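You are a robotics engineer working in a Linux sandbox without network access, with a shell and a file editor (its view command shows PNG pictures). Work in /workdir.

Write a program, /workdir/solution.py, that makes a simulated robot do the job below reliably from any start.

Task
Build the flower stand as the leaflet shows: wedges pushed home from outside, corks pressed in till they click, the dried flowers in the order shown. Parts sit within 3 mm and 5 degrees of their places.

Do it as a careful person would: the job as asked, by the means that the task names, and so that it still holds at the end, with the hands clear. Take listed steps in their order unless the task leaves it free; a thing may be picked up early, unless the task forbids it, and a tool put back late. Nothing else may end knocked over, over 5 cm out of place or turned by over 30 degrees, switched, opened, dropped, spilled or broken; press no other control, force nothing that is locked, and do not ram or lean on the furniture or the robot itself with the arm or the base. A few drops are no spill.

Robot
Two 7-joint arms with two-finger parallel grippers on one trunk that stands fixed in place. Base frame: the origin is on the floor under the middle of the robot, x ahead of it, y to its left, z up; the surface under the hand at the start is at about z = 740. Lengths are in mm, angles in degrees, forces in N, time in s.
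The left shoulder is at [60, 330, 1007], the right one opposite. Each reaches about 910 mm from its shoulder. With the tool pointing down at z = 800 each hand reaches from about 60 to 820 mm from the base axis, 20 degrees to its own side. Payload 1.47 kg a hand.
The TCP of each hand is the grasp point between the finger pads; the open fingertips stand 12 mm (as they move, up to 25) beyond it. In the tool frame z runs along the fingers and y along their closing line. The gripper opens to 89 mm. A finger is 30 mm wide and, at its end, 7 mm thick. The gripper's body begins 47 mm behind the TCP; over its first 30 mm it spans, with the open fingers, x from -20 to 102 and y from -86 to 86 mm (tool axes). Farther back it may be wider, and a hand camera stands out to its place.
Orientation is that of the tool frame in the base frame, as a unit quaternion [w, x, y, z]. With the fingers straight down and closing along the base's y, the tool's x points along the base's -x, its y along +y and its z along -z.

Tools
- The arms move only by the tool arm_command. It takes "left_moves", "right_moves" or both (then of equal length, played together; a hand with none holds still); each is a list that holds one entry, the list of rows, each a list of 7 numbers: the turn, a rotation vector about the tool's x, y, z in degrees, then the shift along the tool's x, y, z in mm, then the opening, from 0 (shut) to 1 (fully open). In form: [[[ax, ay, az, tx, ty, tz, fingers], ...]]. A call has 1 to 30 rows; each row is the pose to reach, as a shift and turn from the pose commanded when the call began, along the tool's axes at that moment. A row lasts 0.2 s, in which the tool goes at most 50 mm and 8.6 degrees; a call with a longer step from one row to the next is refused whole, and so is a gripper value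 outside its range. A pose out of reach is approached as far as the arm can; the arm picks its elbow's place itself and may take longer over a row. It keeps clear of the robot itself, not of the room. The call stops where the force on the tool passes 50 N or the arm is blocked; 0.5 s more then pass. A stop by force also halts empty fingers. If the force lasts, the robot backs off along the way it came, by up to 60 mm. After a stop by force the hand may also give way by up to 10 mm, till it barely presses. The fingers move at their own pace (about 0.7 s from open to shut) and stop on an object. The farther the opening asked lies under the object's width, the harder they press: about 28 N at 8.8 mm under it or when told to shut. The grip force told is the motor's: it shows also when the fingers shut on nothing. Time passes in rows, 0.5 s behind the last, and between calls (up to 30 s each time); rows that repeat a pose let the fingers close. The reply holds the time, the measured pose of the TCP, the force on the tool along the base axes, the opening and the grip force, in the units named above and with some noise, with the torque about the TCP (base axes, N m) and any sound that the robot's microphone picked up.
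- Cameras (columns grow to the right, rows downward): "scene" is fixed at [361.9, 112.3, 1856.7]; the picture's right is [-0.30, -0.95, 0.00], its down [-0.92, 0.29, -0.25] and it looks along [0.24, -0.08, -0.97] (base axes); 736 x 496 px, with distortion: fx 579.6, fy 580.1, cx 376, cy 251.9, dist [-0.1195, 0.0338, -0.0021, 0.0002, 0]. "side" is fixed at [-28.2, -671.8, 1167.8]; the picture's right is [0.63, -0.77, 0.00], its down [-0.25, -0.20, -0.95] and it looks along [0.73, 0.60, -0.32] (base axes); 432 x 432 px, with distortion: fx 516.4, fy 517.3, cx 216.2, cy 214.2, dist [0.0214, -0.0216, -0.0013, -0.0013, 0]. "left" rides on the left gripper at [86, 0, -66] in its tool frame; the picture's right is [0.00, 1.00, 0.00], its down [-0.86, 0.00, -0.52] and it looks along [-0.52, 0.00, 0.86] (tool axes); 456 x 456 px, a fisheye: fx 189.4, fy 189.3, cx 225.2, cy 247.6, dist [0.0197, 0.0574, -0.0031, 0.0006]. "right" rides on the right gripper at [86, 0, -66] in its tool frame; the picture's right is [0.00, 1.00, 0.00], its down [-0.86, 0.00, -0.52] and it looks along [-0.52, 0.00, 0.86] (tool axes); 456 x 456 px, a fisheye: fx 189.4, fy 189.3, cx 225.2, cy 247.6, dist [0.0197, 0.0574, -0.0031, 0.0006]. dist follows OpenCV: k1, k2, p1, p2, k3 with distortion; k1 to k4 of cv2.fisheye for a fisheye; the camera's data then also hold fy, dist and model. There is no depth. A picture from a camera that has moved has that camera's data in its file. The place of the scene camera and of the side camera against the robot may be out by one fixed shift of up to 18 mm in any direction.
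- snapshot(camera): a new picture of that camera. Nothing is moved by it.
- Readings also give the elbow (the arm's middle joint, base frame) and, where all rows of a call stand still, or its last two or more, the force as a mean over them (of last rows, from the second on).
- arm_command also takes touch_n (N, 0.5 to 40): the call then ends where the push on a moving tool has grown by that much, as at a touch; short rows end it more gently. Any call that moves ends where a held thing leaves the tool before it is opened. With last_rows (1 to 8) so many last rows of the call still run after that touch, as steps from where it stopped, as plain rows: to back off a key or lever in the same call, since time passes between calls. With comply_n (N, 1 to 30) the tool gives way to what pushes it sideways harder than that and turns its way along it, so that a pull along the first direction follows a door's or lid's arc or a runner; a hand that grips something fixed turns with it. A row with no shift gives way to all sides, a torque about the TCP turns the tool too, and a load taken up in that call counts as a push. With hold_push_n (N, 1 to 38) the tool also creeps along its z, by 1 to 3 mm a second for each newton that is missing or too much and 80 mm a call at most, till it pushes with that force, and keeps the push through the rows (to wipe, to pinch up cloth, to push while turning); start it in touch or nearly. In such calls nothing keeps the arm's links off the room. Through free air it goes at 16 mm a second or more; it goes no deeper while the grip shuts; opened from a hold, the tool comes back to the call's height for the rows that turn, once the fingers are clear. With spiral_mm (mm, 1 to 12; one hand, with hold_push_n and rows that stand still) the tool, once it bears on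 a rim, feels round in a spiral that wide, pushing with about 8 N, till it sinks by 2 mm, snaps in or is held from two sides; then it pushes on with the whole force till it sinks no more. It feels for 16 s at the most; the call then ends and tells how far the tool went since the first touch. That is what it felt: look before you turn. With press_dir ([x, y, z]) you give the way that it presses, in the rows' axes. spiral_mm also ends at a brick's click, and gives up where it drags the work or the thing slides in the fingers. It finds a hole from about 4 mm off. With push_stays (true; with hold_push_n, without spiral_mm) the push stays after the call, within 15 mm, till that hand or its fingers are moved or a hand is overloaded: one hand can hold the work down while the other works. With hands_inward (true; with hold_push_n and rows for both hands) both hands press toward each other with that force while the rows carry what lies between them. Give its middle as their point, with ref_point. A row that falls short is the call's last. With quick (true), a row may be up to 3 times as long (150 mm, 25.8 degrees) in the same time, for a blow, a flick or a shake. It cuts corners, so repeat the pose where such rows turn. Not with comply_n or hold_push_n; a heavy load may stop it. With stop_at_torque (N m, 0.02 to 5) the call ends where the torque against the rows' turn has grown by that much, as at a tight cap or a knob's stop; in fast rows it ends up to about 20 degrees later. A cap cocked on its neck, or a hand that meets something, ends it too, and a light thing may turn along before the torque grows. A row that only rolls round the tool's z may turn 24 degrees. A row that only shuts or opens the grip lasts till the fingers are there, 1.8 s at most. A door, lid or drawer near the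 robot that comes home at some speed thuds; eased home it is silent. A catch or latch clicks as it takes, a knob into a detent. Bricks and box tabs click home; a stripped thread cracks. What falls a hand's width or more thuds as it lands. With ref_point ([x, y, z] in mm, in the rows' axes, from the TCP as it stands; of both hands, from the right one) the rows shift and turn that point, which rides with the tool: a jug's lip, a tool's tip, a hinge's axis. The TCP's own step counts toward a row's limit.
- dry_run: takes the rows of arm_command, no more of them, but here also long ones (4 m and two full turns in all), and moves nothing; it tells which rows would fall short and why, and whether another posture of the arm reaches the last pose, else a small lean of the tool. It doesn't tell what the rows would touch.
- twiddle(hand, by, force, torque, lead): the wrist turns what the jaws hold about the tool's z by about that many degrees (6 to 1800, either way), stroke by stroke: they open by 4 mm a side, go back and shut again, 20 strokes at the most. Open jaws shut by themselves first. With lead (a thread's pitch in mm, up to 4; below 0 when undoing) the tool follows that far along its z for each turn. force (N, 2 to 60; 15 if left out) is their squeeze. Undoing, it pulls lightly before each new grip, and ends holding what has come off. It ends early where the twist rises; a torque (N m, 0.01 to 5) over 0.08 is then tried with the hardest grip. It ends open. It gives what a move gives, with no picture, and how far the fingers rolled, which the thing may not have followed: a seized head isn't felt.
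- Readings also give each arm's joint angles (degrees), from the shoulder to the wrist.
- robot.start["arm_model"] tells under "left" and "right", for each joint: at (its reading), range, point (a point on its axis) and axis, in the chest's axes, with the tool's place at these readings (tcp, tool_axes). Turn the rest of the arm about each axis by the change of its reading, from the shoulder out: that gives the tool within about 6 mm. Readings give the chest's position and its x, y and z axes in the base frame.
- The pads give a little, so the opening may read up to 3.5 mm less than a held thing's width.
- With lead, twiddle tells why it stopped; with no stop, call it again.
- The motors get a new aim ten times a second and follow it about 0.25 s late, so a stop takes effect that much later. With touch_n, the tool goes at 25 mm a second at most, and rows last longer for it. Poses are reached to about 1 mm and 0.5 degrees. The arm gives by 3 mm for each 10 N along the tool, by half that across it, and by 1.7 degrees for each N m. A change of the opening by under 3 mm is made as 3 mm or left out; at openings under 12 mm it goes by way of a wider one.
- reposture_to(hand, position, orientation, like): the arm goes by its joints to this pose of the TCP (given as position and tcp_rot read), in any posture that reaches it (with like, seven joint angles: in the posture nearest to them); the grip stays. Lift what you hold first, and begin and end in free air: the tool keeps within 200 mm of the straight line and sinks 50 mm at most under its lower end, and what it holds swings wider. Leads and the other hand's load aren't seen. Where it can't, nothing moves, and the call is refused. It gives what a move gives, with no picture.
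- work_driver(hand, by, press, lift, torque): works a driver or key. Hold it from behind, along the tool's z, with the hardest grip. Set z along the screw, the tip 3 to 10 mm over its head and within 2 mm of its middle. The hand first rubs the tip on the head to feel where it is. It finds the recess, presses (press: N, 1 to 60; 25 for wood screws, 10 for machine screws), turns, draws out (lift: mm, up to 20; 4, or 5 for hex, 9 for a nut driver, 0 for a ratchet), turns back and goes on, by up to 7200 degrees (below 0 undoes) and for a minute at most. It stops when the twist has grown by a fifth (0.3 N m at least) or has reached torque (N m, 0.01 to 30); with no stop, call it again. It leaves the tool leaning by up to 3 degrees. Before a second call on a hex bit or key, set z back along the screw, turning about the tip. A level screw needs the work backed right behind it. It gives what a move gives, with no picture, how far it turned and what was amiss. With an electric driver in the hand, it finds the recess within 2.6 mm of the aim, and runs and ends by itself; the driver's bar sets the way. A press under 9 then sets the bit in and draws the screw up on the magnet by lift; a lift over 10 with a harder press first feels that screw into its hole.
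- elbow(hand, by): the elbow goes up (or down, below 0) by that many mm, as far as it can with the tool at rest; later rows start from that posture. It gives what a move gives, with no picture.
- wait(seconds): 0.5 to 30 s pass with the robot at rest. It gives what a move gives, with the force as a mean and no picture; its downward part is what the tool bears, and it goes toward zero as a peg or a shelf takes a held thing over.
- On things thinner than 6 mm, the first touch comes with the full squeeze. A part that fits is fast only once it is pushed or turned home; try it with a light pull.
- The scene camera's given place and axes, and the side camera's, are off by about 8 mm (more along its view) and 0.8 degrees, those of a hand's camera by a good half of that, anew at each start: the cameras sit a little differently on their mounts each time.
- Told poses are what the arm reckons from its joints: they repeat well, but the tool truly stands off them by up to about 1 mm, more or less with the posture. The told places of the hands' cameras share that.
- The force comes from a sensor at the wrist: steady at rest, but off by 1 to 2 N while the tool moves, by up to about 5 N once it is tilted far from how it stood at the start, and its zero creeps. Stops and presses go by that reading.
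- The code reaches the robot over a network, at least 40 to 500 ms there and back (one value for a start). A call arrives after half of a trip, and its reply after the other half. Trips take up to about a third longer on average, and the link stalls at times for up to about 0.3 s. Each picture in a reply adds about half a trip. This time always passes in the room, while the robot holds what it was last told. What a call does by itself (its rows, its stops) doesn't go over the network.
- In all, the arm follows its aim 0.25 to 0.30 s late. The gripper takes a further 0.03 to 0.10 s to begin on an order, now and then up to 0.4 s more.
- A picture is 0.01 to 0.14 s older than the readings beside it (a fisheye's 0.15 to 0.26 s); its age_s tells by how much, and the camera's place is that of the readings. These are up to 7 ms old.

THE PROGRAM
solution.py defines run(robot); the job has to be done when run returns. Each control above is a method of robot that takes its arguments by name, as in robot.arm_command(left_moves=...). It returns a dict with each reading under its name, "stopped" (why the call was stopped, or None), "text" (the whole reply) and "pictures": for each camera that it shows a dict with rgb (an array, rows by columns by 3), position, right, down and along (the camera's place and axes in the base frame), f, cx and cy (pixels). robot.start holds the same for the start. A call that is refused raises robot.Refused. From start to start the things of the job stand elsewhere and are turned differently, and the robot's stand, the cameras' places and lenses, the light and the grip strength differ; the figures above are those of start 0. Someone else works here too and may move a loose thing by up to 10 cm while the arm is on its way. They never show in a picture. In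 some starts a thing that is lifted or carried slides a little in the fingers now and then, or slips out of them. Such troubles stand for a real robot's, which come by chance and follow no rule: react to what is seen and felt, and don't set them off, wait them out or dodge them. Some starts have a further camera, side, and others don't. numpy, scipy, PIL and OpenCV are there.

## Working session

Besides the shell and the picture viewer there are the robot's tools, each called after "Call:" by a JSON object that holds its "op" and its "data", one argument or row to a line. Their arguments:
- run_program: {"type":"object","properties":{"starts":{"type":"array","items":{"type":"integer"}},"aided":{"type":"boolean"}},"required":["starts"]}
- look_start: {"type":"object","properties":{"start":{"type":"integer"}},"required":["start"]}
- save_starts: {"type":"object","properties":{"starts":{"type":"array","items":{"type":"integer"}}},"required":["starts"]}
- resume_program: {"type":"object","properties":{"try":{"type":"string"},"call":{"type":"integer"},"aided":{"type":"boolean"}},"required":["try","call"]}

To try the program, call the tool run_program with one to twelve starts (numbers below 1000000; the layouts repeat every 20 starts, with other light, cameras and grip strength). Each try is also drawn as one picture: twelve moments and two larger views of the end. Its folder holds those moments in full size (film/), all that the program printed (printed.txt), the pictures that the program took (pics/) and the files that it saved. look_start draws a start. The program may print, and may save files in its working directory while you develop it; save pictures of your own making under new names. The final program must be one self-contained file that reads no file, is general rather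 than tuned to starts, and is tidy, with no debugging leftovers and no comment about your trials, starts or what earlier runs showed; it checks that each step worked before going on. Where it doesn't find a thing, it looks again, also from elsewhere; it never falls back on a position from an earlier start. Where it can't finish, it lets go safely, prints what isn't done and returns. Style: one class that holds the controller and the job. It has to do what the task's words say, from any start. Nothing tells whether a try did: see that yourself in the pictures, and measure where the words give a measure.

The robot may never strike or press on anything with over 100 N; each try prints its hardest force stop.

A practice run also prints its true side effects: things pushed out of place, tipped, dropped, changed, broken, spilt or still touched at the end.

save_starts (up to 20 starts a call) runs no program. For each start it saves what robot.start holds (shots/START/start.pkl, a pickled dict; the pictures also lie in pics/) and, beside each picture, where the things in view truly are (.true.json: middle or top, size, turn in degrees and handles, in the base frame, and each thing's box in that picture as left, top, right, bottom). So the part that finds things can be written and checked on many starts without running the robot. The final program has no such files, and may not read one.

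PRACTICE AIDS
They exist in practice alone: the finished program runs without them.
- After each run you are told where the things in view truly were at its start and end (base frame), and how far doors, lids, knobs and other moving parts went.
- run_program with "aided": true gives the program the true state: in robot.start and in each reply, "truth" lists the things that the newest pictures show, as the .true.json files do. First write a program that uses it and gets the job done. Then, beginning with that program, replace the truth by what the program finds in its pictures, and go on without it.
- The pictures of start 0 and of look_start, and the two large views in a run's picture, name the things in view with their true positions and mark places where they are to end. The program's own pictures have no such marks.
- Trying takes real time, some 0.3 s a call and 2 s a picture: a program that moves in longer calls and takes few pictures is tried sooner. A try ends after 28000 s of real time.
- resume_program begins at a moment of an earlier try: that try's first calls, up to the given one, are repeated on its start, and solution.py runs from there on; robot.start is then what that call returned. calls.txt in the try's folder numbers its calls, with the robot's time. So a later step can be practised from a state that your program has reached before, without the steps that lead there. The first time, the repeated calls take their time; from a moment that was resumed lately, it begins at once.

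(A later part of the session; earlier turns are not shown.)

```bash
cd /workdir && cat src/40_see.py src/45_find.py
```

```text
    # ------------------------------------------------------------ cameras

    def take_view(self, hand, picture):
        """A hand camera's picture, with the camera's pose as the calibrated mount gives it."""
        left, _, right = np.linalg.svd(np.c_[picture['right'], picture['down'], picture['along']])
        self.mounts.setdefault(hand, inverse(self.tool(hand)) @ pose(picture['position'], left @ right))
        rgb = cv2.GaussianBlur(picture['rgb'].astype(np.float32), (0, 0), 0.6)
        gripper = Record(pose=self.tool(hand), shape=gripper_shape(round(self.width(hand))))
        view = Record(hand=hand, pose=gripper.pose @ self.mounts[hand], lens=picture, rgb=rgb, gripper=gripper,
                      shades=cv2.transform(rgb, SHADES) / np.percentile(rgb[60:280, 80:-80], 80), colours={})
        if hand not in self.rays:
            self.rays[hand] = self.pixel_rays(view)
        return view

    def pixel_rays(self, view):
        """The rays of every second pixel in the camera's axes; they are zero outside the picture's circle."""
        lens, (rows, columns) = view.lens, view.rgb.shape[:2]
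        pixels = np.stack(np.meshgrid(np.arange(0.5, columns, 2), np.arange(0.5, rows, 2)), -1)
        flat = (pixels - (lens['cx'], lens['cy'])) / (lens['f'], lens['fy'])
        angles = np.linspace(0, 1.5, 300)
        angle = np.interp(norm(flat), angles * np.polyval([*lens['dist'][::-1], 1], angles ** 2), angles)[..., None]
        rays = np.concatenate([unit(flat) * np.sin(angle), np.cos(angle)], -1)
        return (rays * self.in_picture(view, pixels)[..., None]).astype(np.float32)

    @staticmethod
    def project(view, points):
        lens, camera = view.lens, view.pose.astype(points.dtype)
        local = (points - camera[:3, 3]) @ camera[:3, :3]
        off_axis = np.sqrt(local[..., 0] ** 2 + local[..., 1] ** 2) + 1e-6
        angle = np.minimum(np.arctan2(off_axis, local[..., 2]), 1.5)
        (k1, k2, k3, k4), square = map(float, lens['dist']), angle * angle
        scale = angle * (1 + square * (k1 + square * (k2 + square * (k3 + square * k4)))) / off_axis
        return np.stack([lens['f'] * scale * local[..., 0] + lens['cx'],
                         lens['fy'] * scale * local[..., 1] + lens['cy']], -1).astype(np.float32)

    @staticmethod
    def in_picture(view, pixels):
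        size = np.array(view.rgb.shape[1::-1])
        return ((norm(pixels - (view.lens['cx'], view.lens['cy'])) < 0.5 * size[0])
                & (pixels > 5).all(-1) & (pixels < size - 6).all(-1))

    @staticmethod
    def depth(eye, rays, things, margin):
        """How far each ray from the eye goes before it meets one of the things."""
        result = np.full(len(rays), np.inf)
        for thing in things:
            toward = carry(thing.pose, thing.shape.middle) - eye
            along = rays @ toward
            gap = toward @ toward - (thing.shape.radius + 4) ** 2
            near = gap < np.maximum(along, 0) ** 2
            if near.any():
                result[near] = np.minimum(result[near], first_hit(
                    thing.shape.solids, carry(inverse(thing.pose), eye), rays[near] @ thing.pose[:3, :3], margin))
        return result

    def balance_white(self, hand, views):
        """Takes the commonest bright colour that the camera saw on the table for neutral."""
        ground = np.stack(np.meshgrid(np.arange(430.0, 830, 8), np.arange(-600.0, 600, 8), TABLE), -1).reshape(-1, 3)
        colours = []
        for view in views:
            pixels = self.project(view, ground)
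            column, row = pixels[self.in_picture(view, pixels) & (pixels[:, 1] < 290)].astype(int).T
            colours.append(view.rgb[row, column] + 1)
        colours = np.concatenate(colours)
        colours = colours[(colours[:, 1] > np.percentile(colours[:, 1], 40)) & (colours.max(1) < 250)]
        tints = np.log(colours) @ TINTS[:2].T
        alike = np.ones(len(tints), bool)
        for _ in range(4):
            alike = (np.abs(tints - np.median(tints[alike], 0)) < (0.1, 0.03)).all(1)
        self.whites[hand] = np.median(colours[alike], 0).astype(np.float32)

    def colour_map(self, view, colour):
        """How much each pixel speaks for (1) or against (-1) that colour."""
        if not view.colours:
            smooth = cv2.GaussianBlur(view.rgb, (0, 0), 0.7) / self.whites[view.hand]
            red, green, blue = cv2.split(np.log(smooth + 0.03))
            unclipped = np.maximum(red, green + np.minimum(green - blue, 0.2))
            view.tints = cv2.transform(cv2.merge([np.where(view.rgb[..., 0] > 248, unclipped, red), green, blue]), TINTS)
        if colour not in view.colours:
            bounds = cv2.split(cv2.transform(view.tints, np.array(COLOURS[colour])))
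            votes = np.clip(np.minimum.reduce(bounds), -1, 1)
            view.colours[colour] = (votes + cv2.erode(votes, None)) / 2 if colour == 'oak' else votes
        return view.colours[colour]

    # ------------------------------------------------------------ fitting models to pictures

    def visible_edges(self, view, thing, others):
        """The edge samples of the thing that the view should show, and how far each can be trusted."""
        model, eye = thing.shape.edges, view.pose[:3, 3]
        rays = model.points - carry(inverse(thing.pose), eye)
        distance = norm(rays)
        rays = rays / distance[:, None]
        facing = -dot(model.normals, rays[:, None])
        wide = model.widths * facing * (view.lens['f'] / distance)[:, None]
        outline = (facing[:, 0] > 0) != (facing[:, 1] > 0)
        crease = ~model.smooth & (facing > 0).all(1)
        chosen = np.flatnonzero((outline | crease) & (np.abs(dot(rays, model.tangents)) < 0.95))
        chosen = chosen[self.in_picture(view, self.project(view, carry(thing.pose, model.points[chosen])))]
        world = rays[chosen] @ thing.pose[:3, :3].T
        free = np.minimum(self.depth(eye, world, [thing, *others], -0.7), self.depth(eye, world, [view.gripper], 2.0))
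        chosen = chosen[free > distance[chosen]]
        narrow = ~model.smooth & (np.where(outline, wide.max(1), wide.min(1)) < 3.5)
        trust = np.where(narrow, np.where(outline, 0.4, 0.15), 1.0)
        return Record(view=view, thing=thing, chosen=chosen, outline=outline[chosen], trust=trust[chosen])

    def measure_edges(self, edges, reach, by_colour):
        """Finds how many pixels each edge sample lies from the edge in the picture, and how clear that is."""
        view, model, place = edges.view, edges.thing.shape.edges, edges.thing.pose
        points, tangents = carry(place, model.points[edges.chosen]), model.tangents[edges.chosen] @ place[:3, :3].T
        rays = points - view.pose[:3, 3]
        across = unit(np.cross(rays, tangents))
        across *= np.sign(dot(across, model.normals[edges.chosen].sum(1) @ place[:3, :3].T))[:, None]
        pixel = norm(rays)[:, None] / view.lens['f']
        at = self.project(view, points)
        step = self.project(view, points + pixel * across) - at
        aside = 1.3 * unit(self.project(view, points + pixel * tangents) - at)
        offsets = np.arange(-reach - 1.5, reach + 1.6, 0.5, dtype=np.float32)
        line = at[:, None] + offsets[:, None] * step[:, None]
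        picture = self.colour_map(view, edges.thing.shape.colour) if by_colour else view.shades
        strips = [cv2.remap(picture, line + side * aside[:, None], None, cv2.INTER_LINEAR) for side in (-1, 0, 1)]
        profile = sum(strips) / 3
        if by_colour:
            slope = np.maximum(profile[:, :-4] - profile[:, 4:], 0) * edges.outline[:, None] * 0.3
        else:
            slope = norm(profile[:, 4:] - profile[:, :-4])
        peaks = (slope[:, 1:-1] >= slope[:, :-2]) & (slope[:, 1:-1] > slope[:, 2:])
        best = 1 + np.argmax(peaks * np.sqrt(slope[:, 1:-1]) * np.exp(-(offsets[3:-3] / reach) ** 2), 1)
        rows = np.arange(len(best))
        before, top, after = (slope[rows, best + k] for k in (-1, 0, 1))
        edges.offset = offsets[best + 2] + 0.25 * np.clip((after - before) / (2 * top - before - after + 1e-6), -1, 1)
        slant = 0 if by_colour else norm((strips[2] - strips[0])[rows, best + 2])
        edges.clear = peaks[rows, best - 1] * top ** 2 / (top ** 2 + 2 * slant ** 2 + 0.05 ** 2)
        edges.points, edges.across = points, across / pixel

    def fit(self, things, views, freedoms, stages, others=()):
        """Moves things and cameras, as far as the freedoms let them, till the models' edges lie on the pictures'.

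        Returns the edge samples as last measured.
        """
        spread = np.concatenate([freedom.spread for freedom in freedoms])
        total, samples = np.zeros(len(spread)), []
        for number, (reach, by_colour) in enumerate(stages):
            if number % 2 == 0:
                samples = [self.visible_edges(view, thing, [other for other in (*things, *others) if other is not thing])
                           for view in views for thing in things]
                samples = [edges for edges in samples if len(edges.chosen)]
            if not samples:
                break
            for edges in samples:
                self.measure_edges(edges, reach, by_colour or edges.thing.kind == 'tube')
            slopes = np.concatenate([np.concatenate([self.edge_slopes(edges, freedom) for freedom in freedoms], 1)
                                     for edges in samples])
            offsets = np.concatenate([edges.offset for edges in samples])
            weights = np.concatenate([edges.clear * edges.trust for edges in samples])
            change = np.zeros(len(spread))
            for scale in (reach, reach / 2, reach / 3, reach / 3):
                weighted = slopes.T * (weights / (1 + ((offsets - slopes @ change) / scale) ** 2) ** 2)
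                change = np.linalg.solve(weighted @ slopes + np.diag(spread ** -2.0),
                                         weighted @ offsets - total / spread ** 2)
            total += change
            for edges, moves in zip(samples, np.split(slopes @ change, np.cumsum([len(e.chosen) for e in samples]))):
                edges.offset -= moves
            for freedom, twist in zip(freedoms, change.reshape(-1, 6)):
                motion = pose(twist[:3]) @ turn(twist[3:], 1)
                freedom.motion = freedom.motion @ motion
                for member in freedom.members:
                    frame = member.pose if freedom.frame is None else freedom.frame
                    member.pose = frame @ motion @ inverse(frame) @ member.pose
                if freedom.frame is not None:
                    freedom.frame = moved(freedom.frame, freedom.frame[:3, :3] @ twist[:3])
        return samples

    @staticmethod
    def agreement(samples, things):
        """The share of the things' edges that the pictures bear out."""
        samples = [edges for edges in samples if among(edges.thing, things)]
        borne = sum(edges.trust @ (edges.clear * np.exp(-edges.offset ** 2)) for edges in samples)
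        return borne / (sum(edges.trust.sum() for edges in samples) + 5)

    @staticmethod
    def edge_slopes(edges, freedom):
        """How many pixels the edge samples move for each mm and degree of a freedom."""
        for member, sign in ((edges.thing, 1), (edges.view, -1)):
            if among(member, freedom.members):
                frame = member.pose if freedom.frame is None else freedom.frame
                across = sign * edges.across @ frame[:3, :3]
                return np.c_[across, np.radians(np.cross(carry(inverse(frame), edges.points), across))]
        return np.zeros((len(edges.chosen), 6))

    def fill(self, thing, views):
        """By what share more of the thing's area in view shows its colour than not."""
        points, normals = carry(thing.pose, thing.shape.faces.points), thing.shape.faces.normals @ thing.pose[:3, :3].T
        gain = total = 0
        for view in views:
            eye, pixels = view.pose[:3, 3], self.project(view, points)
            rays = unit(points - eye)
            free = self.depth(eye, rays, [*self.known(thing), view.gripper], 0.5) > norm(points - eye) - 2
            areas = np.maximum(-dot(normals, rays), 0) * free * self.in_picture(view, pixels)
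            gain += areas @ cv2.remap(self.colour_map(view, thing.shape.colour), pixels[None], None, cv2.INTER_LINEAR)[0]
            total += areas.sum()
        return gain / (total + 60)

    # ------------------------------------------------------------ searching pictures for things

    def cover(self, view, things, afresh=True):
        """Marks in the view how far away known things are, and which colour they account for."""
        eye, rays = view.pose[:3, 3], (self.rays[view.hand] @ view.pose[:3, :3].T).reshape(-1, 3)
        if afresh:
            to_table = (TABLE - eye[2]) / np.minimum(rays[:, 2], -1e-3)
            view.range = np.where(rays.any(1), self.depth(eye, rays, [view.gripper], 2.0), 0)
            beyond = eye[0] + to_table * rays[:, 0] < TABLE_EDGE
            view.accounted = {colour: beyond & (colour in ('oak', 'walnut', 'slate', 'cream')) for colour in COLOURS}
        for thing in things:
            depth = self.depth(eye, rays, [thing], 2.0)
            view.range = np.minimum(view.range, depth + 4)
            view.accounted[thing.shape.colour] |= depth < np.inf

    def votes(self, view, colour, points):
        """Whether the view shows that colour at the points (1) or not (-1), and whether they are hidden from it."""
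        rows, columns = view.rgb.shape[:2]
        pixels = self.project(view, points) + 0.5
        column = np.clip(pixels[..., 0], 0, columns - 1).astype(np.int32)
        row = np.clip(pixels[..., 1], 0, rows - 1).astype(np.int32)
        coarse = (row >> 1) * self.rays[view.hand].shape[1] + (column >> 1)
        distance = norm(points - view.pose[:3, 3].astype(points.dtype))
        seen, sharpness = view.range[coarse] > distance, np.minimum(1, 300 / distance) ** 4
        vote = self.colour_map(view, colour)[row, column]
        return sharpness * np.where(seen & ~(view.accounted[colour][coarse] & (vote > 0)), vote, 0), sharpness * ~seen

    def silhouette(self, model, poses, views, step=1):
        """For each pose, how much more of the thing's area shows its colour than not, and how much of it counts."""
        poses, (gain, counted) = poses.astype(np.float32), np.zeros((2, len(poses)))
        points = carry_all(poses, model.faces.points[::step].astype(np.float32))
        normals = step * model.faces.normals[::step].astype(np.float32) @ poses[:, :3, :3].transpose(0, 2, 1)
        for view in views:
            areas = np.maximum(dot(normals, unit(view.pose[:3, 3].astype(np.float32) - points)), 0)
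            vote, hidden = self.votes(view, model.colour, points)
            gain += dot(areas, vote - 0.1 * hidden)
            counted += dot(areas, np.abs(vote))
        return gain, counted

    def coloured_points(self, colour, views, points):
        """Those of the points at which the views agree on that colour."""
        votes = np.array([self.votes(view, colour, points)[0] for view in views])
        return points[votes.sum(0) > 0.3 * np.abs(votes).sum(0) + min(0.55, 0.25 * len(views))]

    def best_views(self, views, point, count):
        """The nearest views that have the point in the picture."""
        views = [view for view in views if self.in_picture(view, self.project(view, point))]
        return sorted(views, key=lambda view: norm(view.pose[:3, 3] - point))[:count]

    def guess_poses(self, kind, rest, seeds, count):
        """Random poses in that way of resting which put some point of the thing on one of the seeds."""
        model, random = SHAPES[kind], self.random
        poses = motions(np.zeros((count, 3)), np.outer(random.uniform(0, 360, count), Z)) @ rest
        anchors = model.middle + 0.8 * (random.choice(model.faces.points, count) - model.middle)
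        poses[:, :3, 3] = random.choice(seeds, count) - dot(poses[:, :3, :3], anchors[:, None])
        lowest = poses[:, 2, 3] + carry(rest, model.corners)[:, 2].min()
        level = TABLE + model.levels[np.abs(lowest[:, None] - TABLE - model.levels).argmin(1)]
        poses[:, 2, 3] += np.where((lowest < level + 10) | (kind in FLAT_THINGS), level - lowest, 0)
        return poses

    def climb(self, kind, poses, views, sizes, tilting):
        """Improves each pose by random steps of falling size, for the thing's silhouette to match the views."""
        model, trials = SHAPES[kind], 20
        for size in sizes:
            steps = self.random.normal(size=(len(poses), trials, 6)) * self.random.random((len(poses), trials, 1))
            steps[:, 0] = steps[:, :trials // 2, 2:5] = 0
            steps = size * model.span * steps.reshape(-1, 6) * [1, 1, kind not in FLAT_THINGS, tilting, tilting, 1]
            tried = np.repeat(poses, trials, 0)
            middles = carry_all(tried, model.middle[None])[:, 0]
            tried[:, :3, 3] -= middles
            tried = motions(middles + steps[:, :3], steps[:, 3:] * 80 / model.span) @ tried
            tried[:, 2, 3] += np.maximum(0, TABLE - carry_all(tried, model.corners)[..., 2].min(1))
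            gains = self.silhouette(model, tried, views, 2 if size > 0.1 else 1)[0].reshape(-1, trials)
            poses = tried[np.arange(len(poses)) * trials + gains.argmax(1)]
        order = np.argsort(-gains.max(1))
        return poses[order], gains.max(1)[order]

    @staticmethod
    def distinct(model, poses, share=0.5):
        """The poses without those that are much like an earlier one."""
        kept = []
        for place in poses:
            corners = carry_all(place @ model.symmetries, model.corners)
            if all(norm(corners - carry(other, model.corners)).max(1).min() > share * model.span for other in kept):
                kept.append(place)
        return np.array(kept)

    @staticmethod
    def at_rest(kind, place, within):
        """The pose of rest on a level surface that is near this pose, if there is one."""
        model = SHAPES[kind]
        ups = (model.rests[:, None] @ model.symmetries)[..., 2, :3].reshape(-1, 3)
        if len(model.symmetries) > 2:
            ups = (model.rests @ turn(Z, 180 - heading(place[2])))[:, 2, :3]
        up = ups[np.argmax(ups @ place[2, :3])]
        if up @ place[2, :3] > np.cos(np.radians(6 + 150 / model.span)):
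            place = about(carry(place, model.middle), tip_onto(place[:3, :3] @ up, Z)) @ place
            gaps = TABLE + model.levels - carry(place, model.corners)[:, 2].min()
            if np.abs(gaps).min() < within:
                return moved(place, Z * gaps[np.abs(gaps).argmin()])
        return None

    def rate(self, thing, views, free, stages, others):
        """Fits a thing to the views, and notes how well its edges and its colour then agree with them."""
        thing.edges = self.agreement(self.fit([thing], views, [free], stages, others), [thing])
        gain, counted = self.silhouette(thing.shape, thing.pose[None], views)
        thing.fill = gain[0] / (counted[0] + 30)
        thing.score = thing.edges + 0.3 * thing.fill + 0.07 * thing.level - 0.15 * (thing.pose[2, 2] < -0.5)
        return thing

    def try_pose(self, kind, place, level, views, others):
        """Fits a thing to the views from this pose, level or free to tilt."""
        thing = Record(kind=kind, shape=SHAPES[kind], pose=place, level=level)
        shifts, turns = ((4, 4, 0.1), (0.03, 0.03, 6)) if level else (3, 6)
        stages = WIDE_STAGES if kind in LARGE_THINGS else STAGES
        return self.rate(thing, views, freedom([thing], pose(self.middle(thing)), shifts, turns), stages, others)

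    def best_fit(self, kind, seeds, views, others):
        """The pose in which a thing of that kind best accounts for the coloured points."""
        model, flat, poses = SHAPES[kind], kind in FLAT_THINGS, []
        for rest in model.rests:
            guesses = self.guess_poses(kind, rest, seeds, 300)
            poses += list(guesses[np.argsort(-self.silhouette(model, guesses, views, 3)[0])[:4]])
        poses, gains = self.climb(kind, np.array(poses), views, (0.35, 0.25, 0.2, 0.12), False)
        poses = self.distinct(model, poses[gains >= gains[0] - 0.5 * abs(gains[0])])[:6]
        if kind in LARGE_THINGS:
            poses, gains = self.climb(kind, poses[:2], views, (0.25, 0.2, 0.15, 0.1, 0.1, 0.07, 0.05), False)
            place = self.at_rest(kind, poses[0], 12)
            fits = [self.try_pose(kind, poses[0] if place is None else place, place is not None, views, others)]
            fits += [self.try_pose(kind, fits[0].pose @ other, fits[0].level, views, others)
                     for other in LOOK_ALIKES[kind.split()[-1]]]
            if flat or max(thing.edges for thing in fits) > self.sure:
                return max(fits, key=lambda thing: thing.score)
        poses = self.distinct(model, [*poses, *[poses[0] @ about(model.middle, turn(axis, 180)) for axis in (X, Y, Z)]])
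        poses, gains = self.climb(kind, poses, views, (0.2, 0.12, 0.08, 0.05), False)
        tilted, more = self.climb(kind, poses[:3], views, (0.25, 0.2, 0.15, 0.1, 0.07, 0.05), True)
        poses, gains, fits = np.r_[poses, tilted], np.r_[gains, more], []
        for place in self.distinct(model, poses[gains >= gains.max() - 0.25 * abs(gains.max())], 0.25)[:8]:
            fits.append(self.try_pose(kind, place, False, views, others))
            place = self.at_rest(kind, fits[-1].pose, 5)
            if place is not None:
                fits.append(self.try_pose(kind, place, True, views, others))
        return max(fits, key=lambda thing: thing.score)

    def search(self, kind, count, views, known, points):
        """Looks among the points for so many things of a kind that are none of the known things."""
        model, found, doubtful = SHAPES[kind], [], []
        seeds = self.coloured_points(model.colour, views, points)
        for _ in range(count + 4):
            if len(found) == count or len(seeds) < 2:
                break
            crowd = cKDTree(seeds).query_ball_point(seeds, model.span, return_length=True)
            middle = seeds[np.argmax(crowd * np.interp(seeds[:, 0], (780, 860), (1, 0.1)))]
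            near = norm(seeds - middle) < 1.2 * model.span
            chosen = self.best_views(views, middle.astype(float), 10 if kind in FLAT_THINGS else 6)
            thing = self.best_fit(kind, seeds[near], chosen, [*known, *found])
            self.log('search', kind, len(seeds), near.sum(), carry(thing.pose, model.middle).round(1), 'fill %.2f edges %.2f' % (thing.fill, thing.edges), thing.level)  #DBG
            if thing.fill > 0.3 and thing.edges > self.sure:
                found.append(thing)
                for view in views:
                    self.cover(view, [thing], afresh=False)
                seeds = self.coloured_points(model.colour, views, seeds)
            else:
                doubtful += [thing] * bool(thing.fill > 0 and thing.edges + 0.1 * thing.fill > 0.8 * self.sure)
                seeds = seeds[~near]
        for thing in sorted(doubtful, key=lambda each: -each.score):
            if len(found) < count and all(norm(self.middle(thing) - self.middle(other)) > model.span for other in found):
                found.append(thing)
                for view in views:
                    self.cover(view, [thing], afresh=False)
        return found

    @staticmethod
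    def middle(thing):
        return carry(thing.pose, thing.shape.middle)
```

```bash
cd /workdir && cat src/50_world.py src/80_dbg.py src/90_run.py src/91_dbgrun.py build.py m2.sh tmp/src_costs.py; cat mock.py
```

```text
    # ------------------------------------------------------------ keeping track of where things are

    def known(self, *left_out):
        return [thing for thing in self.things if thing.pose is not None and not among(thing, left_out)]

    def of_kind(self, kind):
        return [thing for thing in self.things if thing.kind == kind]

    def stand(self):
        """The plinth and all that has been put on it."""
        return [self.plinth, *[thing for thing in self.things if thing.seat is not None]]

    def search_points(self, kind, around, reach):
        """A grid of the points within reach of a place that a thing of that kind might fill."""
        model = SHAPES[kind]
        heights = {round(level + z - carry(rest, model.corners)[:, 2].min()) for rest in model.rests
                   for level in model.levels[:2] for z in [carry(rest, model.middle)[2]]}
        if kind in ('post', 'tube'):
            heights |= {25, 80}
        if reach < 400 and kind not in FLAT_THINGS:
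            heights |= {30, 45, 60, 80, 100, 120, 135}
        step = np.clip(model.span / 6, 4, 12)
        points = np.stack(np.meshgrid(np.arange(TABLE_EDGE, 890, step), np.arange(-700, 600, step),
                                      TABLE + np.array(sorted(heights))), -1).reshape(-1, 3)
        return points[norm(points[:, :2] - around[:2]) < reach].astype(np.float32)

    def find_lost(self, views, around, reach, kinds=KIT):
        """Searches the views, within reach of a place, for the things whose whereabouts are unknown."""
        for view in views:
            self.cover(view, self.known())
        for kind in dict.fromkeys(kinds):
            lost = [thing for thing in self.of_kind(kind) if thing.pose is None]
            found = self.as_laid_out(kind, views) if lost and kind in LAID_OUT else []
            if lost and not found:
                found = self.search(kind, len(lost), views, self.known(), self.search_points(kind, around, reach))
            for thing, match in zip(lost, found):
                thing.pose, thing.level = match.pose, match.level

    def as_laid_out(self, kind, views):
        """The thing in its place on the tray, if the views show it there."""
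        holder, places = LAID_OUT[kind]
        holder, fits = self.of_kind(holder)[0], []
        for place in places * (holder.pose is not None):
            thing = Record(kind=kind, shape=SHAPES[kind], pose=holder.pose @ place, level=kind not in FLOWERS)
            if thing.level:
                free, stages = freedom([thing], thing.pose, (1, 0.6, 0.1), (0.1, 0.05, 0.5)), STAGES[2:]
            else:
                free, stages = freedom([thing], thing.pose @ shift(z=25), 0.3, (2, 2, 0.1)), STAGES
            fits.append(self.rate(thing, self.best_views(views, self.middle(thing), 5), free, stages, self.known()))
            self.log('laid out', kind, 'fill %.2f edges %.2f' % (thing.fill, thing.edges))  #DBG
        found = sorted([thing for thing in fits if thing.edges > 0.22 and (thing.fill > 0.2 or kind == 'sign')],
                       key=lambda thing: -thing.score)[:1]
        for view in views:
            self.cover(view, found, afresh=False)
        return found

    def calibrate(self, views):
        """Finds the large things and, by them, how the cameras truly sit on the hands."""
        for hand in HANDS:
            self.balance_white(hand, [view for view in views if view.hand == hand])
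        for self.sure, kinds, stages in ((0.0, LARGE_THINGS[:2], [(reach, True) for reach in (12, 10, 8, 6, 4, 3)]),
                                         (0.4, LARGE_THINGS, [(reach, False) for reach in (5, 4, 3, 2, 2, 1.5)])):
            for thing in self.things:
                thing.pose = None
            self.find_lost(views, np.zeros(3), np.inf, kinds)
            mounts = [freedom([view for view in views if view.hand == hand], None, 6, 0.7) for hand in HANDS]
            shakes = [freedom([view], None, 0.3, 0.08) for view in views]
            places = [freedom([thing], thing.pose, (8, 8, 0.05), (0.02, 0.02, 3)) for thing in self.known()]
            self.fit(self.known(), views, mounts + shakes + places, stages)
            for hand, mount in zip(HANDS, mounts):
                self.mounts[hand] = self.mounts[hand] @ mount.motion

    def log(self, *words):
        if not hasattr(self, 'file'):
            self.file = open('log.txt', 'w')
        print('%6.1f' % self.state['time'], *words, file=self.file, flush=True)

    def after_call(self, control, arguments):
        s = self.state
        self.calls = getattr(self, 'calls', 0) + 1
        hand = arguments.get('hand') or [k for k in arguments if k.endswith('_moves')][0][:-6]
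        rows = arguments.get(hand + '_moves', [[]])[0]
        extra = {k: v for k, v in arguments.items() if k in ('touch_n', 'hold_push_n', 'spiral_mm')}
        tool = self.tool(hand)
        self.log('   #%d' % self.calls, hand[0], 'rows%d' % len(rows) if rows else 'repost', *['%s=%s' % kv for kv in extra.items()], np.round(tool[:3, 3], 1), 'lean %.0f' % np.degrees(np.arccos(np.clip(-tool[2, 2], -1, 1))), 'J', np.round(self.joints(hand)).astype(int), 'F', s[hand + '_wrist_force'], 'w', self.width(hand), (s['stopped'] or '')[:110], s.get('heard') or '')

    def look(self, hand):
        reply = self.robot.snapshot(camera=hand)
        self.calls = getattr(self, 'calls', 0) + 1
        view = self.take_view(hand, reply['pictures'][hand])
        view.call, view.width = self.calls, self.width(hand)
        tr = reply.get('truth') or []
        tr = tr['things'] if isinstance(tr, dict) and 'things' in tr else tr
        if isinstance(tr, dict):
            tr = [t for v in tr.values() for t in (v['things'] if isinstance(v, dict) else v)]
        view.truth = tr
        self.log('   #%d' % self.calls, 'look', hand)
        return view

    def keep(self, tag, views, **more):
        import pickle
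        if not hasattr(self, 'kept'):
            self.kept, self.count = open('kept.pkl', 'wb'), 0
        self.count += 1
        self.truth = [t for view in views for t in getattr(view, 'truth', [])]
        strip = lambda t: {k: v for k, v in vars(t).items() if k != 'shape'}
        index = lambda thing: [thing is t for t in self.things].index(True)
        if 'thing' in more:
            more['thing'] = index(more['thing'])
        pickle.dump(dict(tag=tag, n=self.count, more=more, things=[strip(t) for t in self.things], mounts=self.mounts, whites=self.whites,
                         state={k: v for k, v in self.state.items() if k not in ('pictures', 'truth')}, openings=self.openings,
                         load=self.load and dict(thing=index(self.load.thing), hand=self.load.hand, width=self.load.width, grasp=vars(self.load.grasp)),
                         views=[dict(hand=v.hand, call=getattr(v, 'call', 0), tool=v.gripper.pose, width=getattr(v, 'width', 89), truth=getattr(v, 'truth', []),
                                     lens={k: x for k, x in v.lens.items() if k != 'rgb'}) for v in views]), self.kept)
        self.kept.flush()
        self.log('  keep', self.count, tag)

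    def report(self, tag, things):
        names = {'plinth': 'stand plinth', 'post': 'stepped post', 'tube': 'glass tube', 'sign': 'slate sign', **{f: f + ' stem' for f in FLOWERS}}
        words = []
        for thing in things:
            if thing.pose is None:
                words.append(thing.kind + ' LOST')
                continue
            corners = thing.shape.corners
            centre, tilt = carry(thing.pose, (corners.min(0) + corners.max(0)) / 2), np.degrees(np.arccos(np.clip(thing.pose[2, 2], -1, 1)))
            word = '%s (%.1f %.1f %.1f) y%.0f t%.0f%s' % (thing.kind, *centre, heading(thing.pose[:, 0]), tilt, 'L' if thing.level else '')
            true = [t for t in self.truth if t['name'] == names.get(thing.kind, thing.kind)]
            if true:
                t = min(true, key=lambda t: norm(centre - t['centre']))
                n = 360 / len(thing.shape.symmetries)
                word += ' ERR[%.1f %.1f %.1f y%.0f t%.0f]' % (*(centre - t['centre']), (heading(thing.pose[:, 0]) - t['yaw'] + n / 2) % n - n / 2 if n > 20 and tilt < 45 else 0, tilt - t['tilt'])
            words.append(word)
        self.log(' ', tag, ' | '.join(words))


def run(robot):
    StandBuilder(robot).build()


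def run(robot):
    import traceback, time
    builder = StandBuilder(robot)
    try:
        builder.build()
    except Exception:
        builder.log(traceback.format_exc())
        print('CRASH', traceback.format_exc()[-300:])
    builder.log('END cpu %.0f' % time.process_time())
    print('t', builder.state['time'], 'setbacks', open('log.txt').read().count('SETBACK'))
import glob,sys,os,re
def build(final=False):
    out=''
    for f in sorted(glob.glob('/workdir/src/[0-9]*.py')):
        n=os.path.basename(f)
        if final and 'dbg' in n: continue
        s=open(f).read()
        if final: s=''.join(l for l in s.splitlines(True) if '#DBG' not in l)
        out+=s
    return out
if __name__=='__main__':
    open('/workdir/solution.py','w').write(build('final' in sys.argv))
#!/bin/bash
# m2.sh "options" starts...
o=$1; shift; a=(); b=(); i=0; for x in "$@"; do if ((i%2)); then b+=($x); else a+=($x); fi; ((i++)); done
python3 mock.py $o "${a[@]}" > tmp/o1.txt 2>&1 &
sleep 1; python3 mock.py $o "${b[@]}" > tmp/o2.txt 2>&1; wait; cat tmp/o1.txt tmp/o2.txt
import sys; sys.path.insert(0,'/workdir')
from mock import *
for n in map(int,sys.argv[1:]):
    m=Mock(n,True,False); b=Fast(m); m.b=b; b.find_lost(); out=[]
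    for t in b.things:
        if t.kind not in STEPS: continue
        G=GRASPS[t.kind]; spin=heading(t.pose[2]) if len(t.shape.symmetries)>2 else 0
        c=b.hold_costs((t.pose@turn(Z,spin)@t.shape.symmetries)[None],G,b.relief(b.known(t)),60*Z)[0].min(2); ok=np.array([g.short is not None for g in G])
        d=c[:,ok].min()
        if d>5:
            h,g=np.unravel_index(c.argmin(),c.shape)
            out.append(f"{t.kind}{b.middle(t).round().astype(int)} y{heading(t.pose[:,2] if t.pose[2,2]<.9 and t.kind!='wedge' else t.pose[:,0]):.0f} t{np.degrees(np.arccos(min(1,t.pose[2,2]))):.0f}: direct {d:.0f} any {c.min():.0f}({HANDS[h][0]}{g})")
    print(n,' | '.join(out))
"""kinematic mock.  usage: mock.py [fast] [trouble] starts..."""
import sys,os,pickle,time,types,copy,traceback
os.environ['OMP_NUM_THREADS']=os.environ['OPENBLAS_NUM_THREADS']='1'
sys.path.insert(0,'/workdir')
import numpy as np,cv2,build
cv2.setNumThreads(1)
np.set_printoptions(suppress=True,linewidth=200,precision=2)
S=types.ModuleType('S'); src=build.build(); fn=f'/workdir/tmp/sol{os.getpid()}.py'; open('/workdir/tmp/sol.py','w').write(src); exec(compile(src,'/workdir/tmp/sol.py','exec'),S.__dict__)
globals().update({k:v for k,v in vars(S).items() if not k.startswith('_')})
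RGB=dict(oak=(190,148,95),walnut=(85,62,52),glass=(140,153,140),slate=(72,80,88),purple=(95,72,140),yellow=(215,175,35),crimson=(150,30,60),cream=(200,195,168))
def fine_solids(k):
    m=SHAPES[k]
    if k in FLOWERS:
        L=m.radius; h=L-m.neck; w=2*m.corners[:,0].max(); z=np.linspace(-1,1,11)
        return np.array([rod(3,0,m.neck)]+[rod(w*np.sqrt(1-((a+b)/2)**2),m.neck+h/2*(1+a),m.neck+h/2*(1+b)) for a,b in zip(z,z[1:])],float)
    if k=='wedge': return np.array([block(14,6,0,20,x=7)]+[block(4,6,0,10+x/8,x=x) for x in range(-22,0,4)],float)
    if k=='post': return np.array([block(16,30,0,72),block(16,42,16,36),block(16,27,72,74),block(16,20,72,105.7),block(16,16,105,108)],float)
    if k=='tube': return np.array([rod(25,9,92),rod(22.5,4.5,9),rod(17,1,4.5),rod(11,0,1)],float)
    if k=='cork': return np.array([rod(28,0,11),rod(21,-7,0),rod(18.5,-10,-7)],float)
    return m.solids
FINE={k:fine_solids(k) for k in SHAPES}
def in_hole(k,p):
    x,y,z=p.T
    if k=='plinth': return (z>21.9)&((abs(abs(x)-104)<8.15)&(abs(y-18)<15.15)|(abs(x)<28.8)&(abs(y+38)<2.5))
    if 'rail' in k and 'tray' not in k: return (z>9.9)&((abs(abs(x)-104)<8.4)&(abs(y)<(15.3 if 'dark' in k else 10.2))|(np.hypot(abs(abs(x)-44)-22,y)<12.7))
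    if k=='post': return (abs(x)>7.9)&(abs(y)<3.4)&(z>84)&(z<94.7)
    if k=='cork': return (z>10.9)&(np.hypot(x,y)<6.15)
    if k=='parts tray': 
        yy=abs(abs(y)-56)-28; return (z>19.9)&(np.hypot(x+35,yy)<9.75)|(z>38.9)&(np.hypot(x-35,yy)<12.9)
    return np.zeros(len(p),bool)
TOL=dict(post=1.0,wedge=.6,tube=1.5,cork=2.5,sign=1.0,**{'dark rail':2.5,'pale rail':2.5},**{f:4.5 for f in FLOWERS})
def inside(solids,p,m):
    out=np.zeros(len(p),bool)
    for s in solids:
        d=abs(p-s[:3]); h=s[3:6]+m; i=(d<h).all(1)
        if s[6]: i&=np.hypot(d[:,0],d[:,1])<h[0]
        out|=i
    return out
def world(s):
    return [Record(kind=k,shape=SHAPES[k],pose=p,level=l,seat=None,home=False) for k,p,l in pickle.load(open(f'/workdir/tmp/world{s}.pkl','rb'))]
class Mock:
    class Refused(Exception): pass
    def __init__(s,n,fast,trouble):
        s.rng=np.random.default_rng(n); s.fast=fast; s.trouble=trouble; s.warn=[]
        s.start=pickle.load(open(f'/workdir/shots/{n%20}/start.pkl','rb')); s.k=StandBuilder(s); s.things=world(n%20); s.plinth=s.things[0]
        s.T={h:s.k.tool(h) for h in HANDS}; s.q={h:s.k.joints(h) for h in HANDS}; s.w={h:88.8 for h in HANDS}; s.held=None; s.t=0; s.cpu=time.process_time(); s.used=0
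        s.lens={h:dict(s.start['pictures'][h]) for h in HANDS}; s.mount={}; s.true={}; s.rays={}
        for h in HANDS:
            s.k.take_view(h,s.lens[h]); s.mount[h]=s.k.mounts[h]; s.true[h]=s.mount[h]@pose(s.rng.normal(size=3)*2.5*(not fast))@turn(s.rng.normal(size=3)*.3*(not fast),1)
            l=s.lens[h]; px=np.stack(np.meshgrid(np.arange(456.),np.arange(456.)),-1); fl=(px-(l['cx'],l['cy']))/(l['f'],l['fy']); A=np.linspace(0,1.5,300)
            a=np.interp(norm(fl),A*np.polyval([*l['dist'][::-1],1],A**2),A)[...,None]; s.rays[h]=np.concatenate([unit(fl)*np.sin(a),np.cos(a)],-1).reshape(-1,3).astype(np.float32)
        s.start['pictures']={h:s.picture(h) for h in HANDS}; s.snapf=s.rng.uniform(14,44)
        s.victims=list(s.rng.choice(s.things[:3]+s.things[5:7]+s.things[11:21],2,replace=False)) if trouble else []
    def note(s,*a):
        m=' '.join(map(str,a)); s.b.log('MOCK',m); s.warn.append('%.0f '%s.t+m)
    def picture(s,h):
        c=s.T[h]@s.mount[h]; l=dict(s.lens[h],position=c[:3,3],right=c[:3,0],down=c[:3,1],along=c[:3,2])
        if s.fast: return l
        c=s.T[h]@s.true[h]; e=c[:3,3]; R=s.rays[h]@c[:3,:3].T.astype(np.float32); D=(TABLE-e[2])/np.minimum(R[:,2],-1e-3); off=e[0]+D*R[:,0]<TABLE_EDGE
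        im=np.where(off[:,None],np.float32([110,85,62]),np.float32([168,168,166])); D[off]=1e5
        g=Record(kind='g',pose=s.T[h],shape=gripper_shape(round(s.w[h])))
        for t in s.things+[g]:
            to=carry(t.pose,t.shape.middle)-e; near=np.flatnonzero(to@to-(t.shape.radius+4)**2<np.maximum(R@to.astype(np.float32),0)**2)
            if not len(near): continue
            o=carry(inverse(t.pose),e); r=R[near]@t.pose[:3,:3]
            for j,so in enumerate(FINE.get(t.kind,g.shape.solids[:8])):
                tt=so[:3]-o; m=np.flatnonzero(tt@tt-so[3:6]@so[3:6]<np.maximum(r@tt,0)**2)
                d=first_hit([so],o,r[m],0); k=d<D[near[m]]; m=m[k]; d=d[k]
                if not len(m): continue
                p=o+r[m]*d[:,None]; u=(p-so[:3])/so[3:6]; n=np.sign(u)*(abs(u)>=abs(u).max(1,keepdims=True))
                if so[6]: n=np.where(abs(u[:,2:])>.999,n*Z,unit(u*(1,1,0)))
                if t.kind in FLOWERS and j: n=unit(p-(0,0,(t.shape.neck+t.shape.radius)/2))
                sh=.72+.3*(n@t.pose[:3,:3].T@np.array([-.35,.3,.88])); sh=sh*np.where(in_hole(t.kind,p),.4,1)
                col=(35,35,35) if t is g else (110,120,70) if t.kind in FLOWERS and not j else RGB[t.shape.colour]
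                im[near[m]]=sh[:,None]*col; D[near[m]]=d
        im=cv2.GaussianBlur(im.reshape(456,456,3).astype(np.float32),(0,0),.7)+s.rng.normal(size=(456,456,1))*1.5
        l['rgb']=np.clip(im,0,255).astype(np.uint8); return l
    def tick(s,dt):
        s.t+=dt
    def enter(s):
        d=time.process_time()-s.cpu; s.used+=d; s.t+=d
    def truth(s):
        N={'plinth':'stand plinth','post':'stepped post','tube':'glass tube','sign':'slate sign',**{f:f+' stem' for f in FLOWERS}}
        return [dict(name=N.get(t.kind,t.kind),centre=carry(t.pose,t.shape.middle),yaw=heading(t.pose[:,0]),tilt=np.degrees(np.arccos(np.clip(t.pose[2,2],-1,1)))) for t in s.things]
    def snapshot(s,camera):
        s.enter(); s.t+=.4; o=dict(pictures={camera:s.picture(camera)},truth=s.truth()); s.cpu=time.process_time(); return o
    def reply(s,stopped=None,**more):
        o=dict(stopped=stopped,time=s.t,**more)
        for h in HANDS:
            o.update({h+'_position':s.T[h][:3,3].round(1).tolist(),h+'_tcp_rot':np.roll(Rotation.from_matrix(s.T[h][:3,:3]).as_quat(),1).round(4).tolist(),h+'_wrist_force':[0,0,0],h+'_grip_width':round(s.w[h],1),h+'_joint angles':s.q[h].round(1).tolist()})
        s.k.state=o; s.cpu=time.process_time(); return o
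    def stand(s): return [s.plinth]+[t for t in s.things if t.seat is not None]
    def near_seat(s,t,P):
        if t.kind not in STEPS: return None
        st=STEPS[t.kind]; u=unit(st.entry)
        for k,seat in enumerate(st.seats):
            if any(o.seat==k and o.kind==t.kind and o is not t for o in s.things): continue
            off=inverse(s.plinth.pose@seat)@P; a=off[:3,3]@u
            if t.kind in FLOWERS:
                foot=off[:3,3]+off[:3,2]*max(0,100-a)
                if -5<a<115 and norm(foot[:2])<4.5 and off[2,2]>.99: return k,a,norm(foot[:2])
                continue
            sy=t.shape.symmetries[np.argmax([np.trace((off@y)[:3,:3]) for y in t.shape.symmetries])]; off=off@sy
            if len(t.shape.symmetries)>2: e=norm(off[:2,3])+(off[2,2]<.997)*9
            elif t.kind=='wedge': e=max(abs(carry(off,(-24,0,0))[1]),abs(off[2,3]-a*u[2])-1)+(norm(turn_between(off,pose()))>5)*9
            else: c=t.shape.corners[t.shape.corners[:,2]<1]; e=abs(carry(off,c)-c)[:,:2].max()+(off[2,2]<.997)*9
            if -5<a<norm(st.entry)+5 and e<TOL[t.kind]: return k,a,e
    def contact(s,h,T,w):
        g=carry(T,bare(round(w))); H=s.held if s.held and s.held.hand==h else None; clouds=[('gripper',g,H.all if H else [])]
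        if H and not H.drag:
            P=T@H.rel; t=H.all[0]; skip=[t]; ns=s.near_seat(t,P)
            if ns:
                skip+=s.stand()
                if ns[1]<-.2: return 'seat'
            if norm((P-H.origin)[:2,3])<3: skip+=H.touching
            clouds.append(('load',carry(P,t.shape.cloud[::3]),skip))
        if H and H.drag: clouds.append(('plinth',carry(T@H.rel@inverse(H.origin)@H.plinth,s.plinth.shape.cloud[::9])+Z,H.all))
        for name,c,skip in clouds:
            if ((c[:,2]<TABLE-.3)&(c[:,0]>TABLE_EDGE)).any(): return name+'/table'
            if ((c[:,0]>880)&(c[:,2]<TABLE+1.7*(c[:,0]-860))).any(): return name+'/leaflet'
            lo,hi=c.min(0),c.max(0)
            for t in s.things:
                m=carry(t.pose,t.shape.middle)
                if among(t,skip) or (m<lo-t.shape.span).any() or (m>hi+t.shape.span).any(): continue
                if inside(FINE[t.kind],carry(inverse(t.pose),c[norm(c-m)<t.shape.span+1]),-.35).any(): return name+'/'+t.kind
    def set(s,h,T):
        s.T[h]=T; H=s.held
        if H and H.hand==h:
            M=T@H.rel@inverse(H.all[0].pose)
            for t in H.all: t.pose=M@t.pose
        for v in s.victims:
            if v.seat is None and not(H and among(v,H.all)) and norm(carry(v.pose,v.shape.middle)-T[:3,3])<130 and (v is s.plinth or abs(carry(v.pose,v.shape.corners)[:,2].min()-TABLE)<1) and not H:
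                s.victims=[o for o in s.victims if o is not v]; G=s.stand() if v is s.plinth else [v]; free=s.k.free_table([t for t in s.things if not among(t,G)])
                for _ in range(200):
                    M=about(carry(v.pose,v.shape.middle),pose(np.r_[s.rng.uniform(-70,70,2),0])@turn(Z,s.rng.uniform(-30,30)))
                    if free[cells(carry(M@v.pose,v.shape.cloud[::5]))].min()>15:
                        for t in G: t.pose=M@t.pose
                        s.note('moved',v.kind); break
                break
    def drop(s,t):
        m=t.shape; ups=(m.rests[:,None]@m.symmetries)[...,2,:3].reshape(-1,3)
        if len(m.symmetries)>2: ups=(m.rests@turn(Z,180-heading(t.pose[2])))[:,2,:3]
        up=ups[np.argmax(ups@t.pose[2,:3])]
        if t.kind in('tube',*FLOWERS): up=ups[1]
        t.pose=about(carry(t.pose,m.middle),tip_onto(t.pose[:3,:3]@up,Z))@t.pose; t.pose=moved(t.pose,Z*(TABLE-carry(t.pose,m.corners)[:,2].min())); t.level=True
        free=s.k.free_table([o for o in s.things if o is not t])
        for r in np.linspace(0,200,400):
            P=moved(t.pose,np.r_[s.rng.normal(size=2)*r,0])
            if free[cells(carry(P,m.cloud[::3]))].min()>3: t.pose=P; break
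    def fingers(s,h,w):
        T=s.T[h]; H=s.held if s.held and s.held.hand==h else None
        if H:
            if w<=s.w[h]: return
            s.held=None; t=H.all[0]
            if H.drag: s.plinth.pose=moved(s.plinth.pose,Z*(TABLE-s.plinth.pose[2,3]))
            else:
                ns=s.near_seat(t,t.pose)
                if ns:
                    t.seat=ns[0]; t.home=False; t.pose=s.plinth.pose@STEPS[t.kind].seats[ns[0]]@shift(ns[1]*(t.kind=='wedge'))
                    if t.kind in FLOWERS: t.pose=t.pose@turn(X,1.5)
                    if t.kind=='wedge' and ns[1]>16: t.seat=None; s.drop(t); s.note('wedge fell')
                else:
                    low=carry(t.pose,t.shape.corners)[:,2].min()-TABLE
                    if low>8: s.note('dropped',t.kind,round(low))
                    s.drop(t)
        elif w<s.w[h]-1:
            got=[]
            for t in s.things:
                p=carry(inverse(T)@t.pose,t.shape.cloud); k=(abs(p[:,0])<15)&(abs(p[:,1])<s.w[h]/2+.5)&(p[:,2]<fingertip(np.minimum(2*abs(p[:,1]),88)))&(p[:,2]>-20)
                if k.any() and abs(p[k,1]).max()>w/2: got.append((t,p[k]))
            kinds=sorted(t.kind for t,_ in got)
            if kinds==['post','wedge']:
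                t=[t for t,_ in got if t.kind=='wedge'][0]; t.home=True; t.pose=s.plinth.pose@STEPS['wedge'].seats[t.seat]; w=30
            elif got:
                if len(got)>1: s.note('gripped several',kinds)
                t,p=max(got,key=lambda g:len(g[1])); rel=inverse(T)@t.pose; c=p.mean(0); loc=carry(inverse(rel),p)
                if len(t.shape.symmetries)<3: a=rel[:3,np.argmax(abs(rel[1,:3]))]; a=a*np.sign(a[1]); rel=about(c,tip_onto(a,Y))@rel
                else: a=rel[:3,2]; rel=about(c,tip_onto(a,unit(a*(1,0,1))))@rel
                y=carry(rel,loc)[:,1]; w=np.ptp(y); rel=shift(y=-(y.max()+y.min())/2)@rel; drag=t.seat is not None and t.kind=='post' and not any(o.seat is not None and 'rail' in o.kind for o in s.things)
                touching=[o for o in s.things if o is not t and inside(FINE[o.kind],carry(inverse(o.pose),carry(t.pose,t.shape.cloud)),2).any()]
                s.held=Record(hand=h,all=[t]+[o for o in s.stand() if o is not t]*drag,rel=rel,drag=drag,origin=t.pose,touching=touching,plinth=s.plinth.pose)
                if not drag: t.seat=None
                s.set(h,T)
        s.w[h]=w
    def arms(s,h):
        s.k.state=dict(s.k.state,**{other_hand(h)+'_joint angles':s.q[other_hand(h)]}); d=s.k.nearness(h,s.q[h][None])[0]
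        if d<150: return 'arms %.0f'%d
        if s.k.arm_room(GROUND,h,s.q[h][None])[0]<0: return 'forearm/table'
    def arm_command(s,touch_n=None,hold_push_n=None,press_dir=None,spiral_mm=None,**kw):
        s.enter(); (key,rows),=kw.items(); h=key[:-6]; rows=np.array(rows[0]); assert 1<=len(rows)<=30 and (rows[:,6]>=0).all() and (rows[:,6]<=1).all()
        start=s.T[h]; P=[start]+[start@pose(r[3:6])@turn(r[:3],1) for r in rows]; stopped=None; more={}; seen=set(); s.t+=.9
        for a,b in zip(P,P[1:]):
            if apart(a,b)>50 or norm(turn_between(a,b))>8.6: s.note('REFUSED step'); s.cpu=time.process_time(); raise s.Refused('step')
        if not s.fast or 1: P=[start]+[moved(p,s.rng.normal(size=3)*.15) for p in P[1:]]
        if hold_push_n:
            H=s.held; s.t+=1.5
            if spiral_mm and H:
                s.t+=8; t=H.all[0]; s.note('spiral',t.kind)
                for _ in range(400):
                    T=moved(start,np.r_[s.rng.uniform(-3,3,2),0]); ns=s.near_seat(t,T@H.rel)
                    if ns: s.set(h,moved(T,-Z*ns[1])); break
            else:
                for t in s.things:
                    if t.kind=='cork' and t.seat is not None and norm(carry(t.pose,11*Z)-carry(start,25*Z))<14 and hold_push_n>=min(s.snapf,38) and not t.home: t.home=True; more['heard']='snap'
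            return s.reply(None,**more)
        if s.held and s.trouble and not s.held.drag and apart(start,P[-1])>30 and s.rng.random()<.03 and not s.near_seat(s.held.all[0],s.held.all[0].pose):
            t=s.held.all[0]
            if s.rng.random()<.5: s.held=None; s.drop(t); s.w[h]=0; s.note('slipped',t.kind); return s.reply('left the tool')
            s.held.rel=about(15*Z,shift(*s.rng.normal(size=3)*(2,0,2))@turn(Y,s.rng.normal()*4))@s.held.rel; s.note('slid',t.kind)
        for a,b,r in zip(P,P[1:],rows):
            s.t+=.2; q,c=s.k.postures(h,[b],s.q[h])
            if np.isinf(c[0]): s.note('fell short',h,b[:3,3].round(),s.q[h].round()); break
            if abs(q[0]-s.q[h]).max()>40: s.note('joint leap',abs(q[0]-s.q[h]).round())
            s.q[h]=q[0]; n=int(apart(a,b)/(.7 if touch_n else 12))+1
            for k in range(n):
                T=blend(a,b,(k+1)/n); c=s.contact(h,T,s.w[h])
                if c=='load/post' and s.held.all[0].kind=='wedge' and touch_n:
                    for t in s.stand(): t.pose=moved(t.pose,(T-s.T[h])[:3,3]*(1,1,0))
                    c='pushes stand'
                elif c and touch_n:
                    stopped='force changed: '+c; break
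                if c and c not in seen and c!='seat': seen.add(c); s.note('HIT',c,T[:3,3].round())
                s.set(h,T)
            c=s.arms(h)
            if c and c[:4] not in seen: seen.add(c[:4]); s.note('HIT',c)
            if stopped: break
            w0=s.w[h]; s.fingers(h,r[6]*89)
            if s.w[h]>w0+1:
                c=s.contact(h,s.T[h],s.w[h])
                if c: s.note('OPEN HIT',c)
        return s.reply(stopped)
    def reposture_to(s,hand,position,orientation,like):
        s.enter(); T=pose(position,Rotation.from_quat(np.roll(orientation,-1)).as_matrix()); q,c=s.k.postures(hand,[T],np.array(like))
        if np.isinf(c[0]): s.cpu=time.process_time(); raise s.Refused('reach')
        Q=np.linspace(s.q[hand],q[0],30); seen=set(); s.t+=2+abs(q[0]-s.q[hand]).max()/60
        for j,P in zip(Q[1:],s.k.tool_poses(hand,Q[1:])):
            s.q[hand]=j; c=s.contact(hand,P,s.w[hand]) or s.arms(hand)
            if c and c[:4] not in seen: seen.add(c[:4]); s.note('HIT (reposture)',c)
        s.set(hand,T); return s.reply()
GROUND=StandBuilder.relief([])[0]
import functools
@functools.lru_cache(None)
def bare(w): so=np.r_[gripper_shape(w).solids,CAMERA_AND_WRIST]; return np.r_[surface(so[:4],4),surface(so[4:],10)]
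class Fast(StandBuilder):
    def twin(s,t): return s.robot.things[[t is o for o in s.things].index(True)]
    def take(s,t):
        o=s.twin(t); P=o.pose@t.shape.symmetries
        if t.pose is not None and len(P)>2: P=[o.pose@turn(Z,heading((inverse(o.pose)@t.pose)[:,0]))]
        t.pose=P[0] if t.pose is None else max(P,key=lambda p:np.trace(p[:3,:3].T@t.pose[:3,:3])); t.level=o.level
    def calibrate(s,v): pass
    def recheck(s,v):
        for t in s.obstacles():
            if not among(t,s.stand()) and apart(t.pose,s.twin(t).pose)>10: s.lose(t)
    def fill(s,t,v): return 1 if apart(t.pose,s.twin(t).pose)<10 else -1
    def find_lost(s,*a):
        for t in s.things:
            if t.pose is None: s.take(t)
    def confirm(s,t,v):
        b=t.pose; s.take(t)
        if apart(b,t.pose)>4: s.lose(t); raise RuntimeError('moved')
    def sight(s,v,*g):
        s.take(s.plinth)
        for t in s.stand(): t.edges=1
        for t in s.stand()[1:]: t.pose=s.nominal(t.kind,t.seat,7*(t.kind=='wedge' and not t.home))
        if s.load: s.take(s.load.thing); s.load.grasp.pose=inverse(s.load.thing.pose)@s.tool(s.load.hand)
    def keep(s,*a,**k): s.truth=[]
    def report(s,*a): pass
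if __name__=='__main__':
    fast='fast' in sys.argv; trouble='trouble' in sys.argv
    for n in [int(a) for a in sys.argv[1:] if a.isdigit()]:
        d=f'/workdir/tmp/mock{n}'; os.makedirs(d,exist_ok=True); os.chdir(d); t0=time.time()
        m=Mock(n,fast,trouble); m.b=b=(Fast if fast else StandBuilder)(m)
        try: b.build()
        except Exception: print(traceback.format_exc()[-900:])
        L=open('log.txt').read().splitlines()
        print(f'== {n}: sim {m.t:.0f}s cpu {m.used:.0f} real {time.time()-t0:.0f} calls {b.calls} missing',[t.kind for t in m.things if t.kind in STEPS and (t.seat is None or t.kind in('wedge','cork') and not t.home)],'parks',sum('park [' in l for l in L))
        print('   ',' | '.join(m.warn[:14])); print('   ',' | '.join(l.replace('SETBACK ','').strip() for l in L if 'SETBACK' in l)[:600],flush=True)
```

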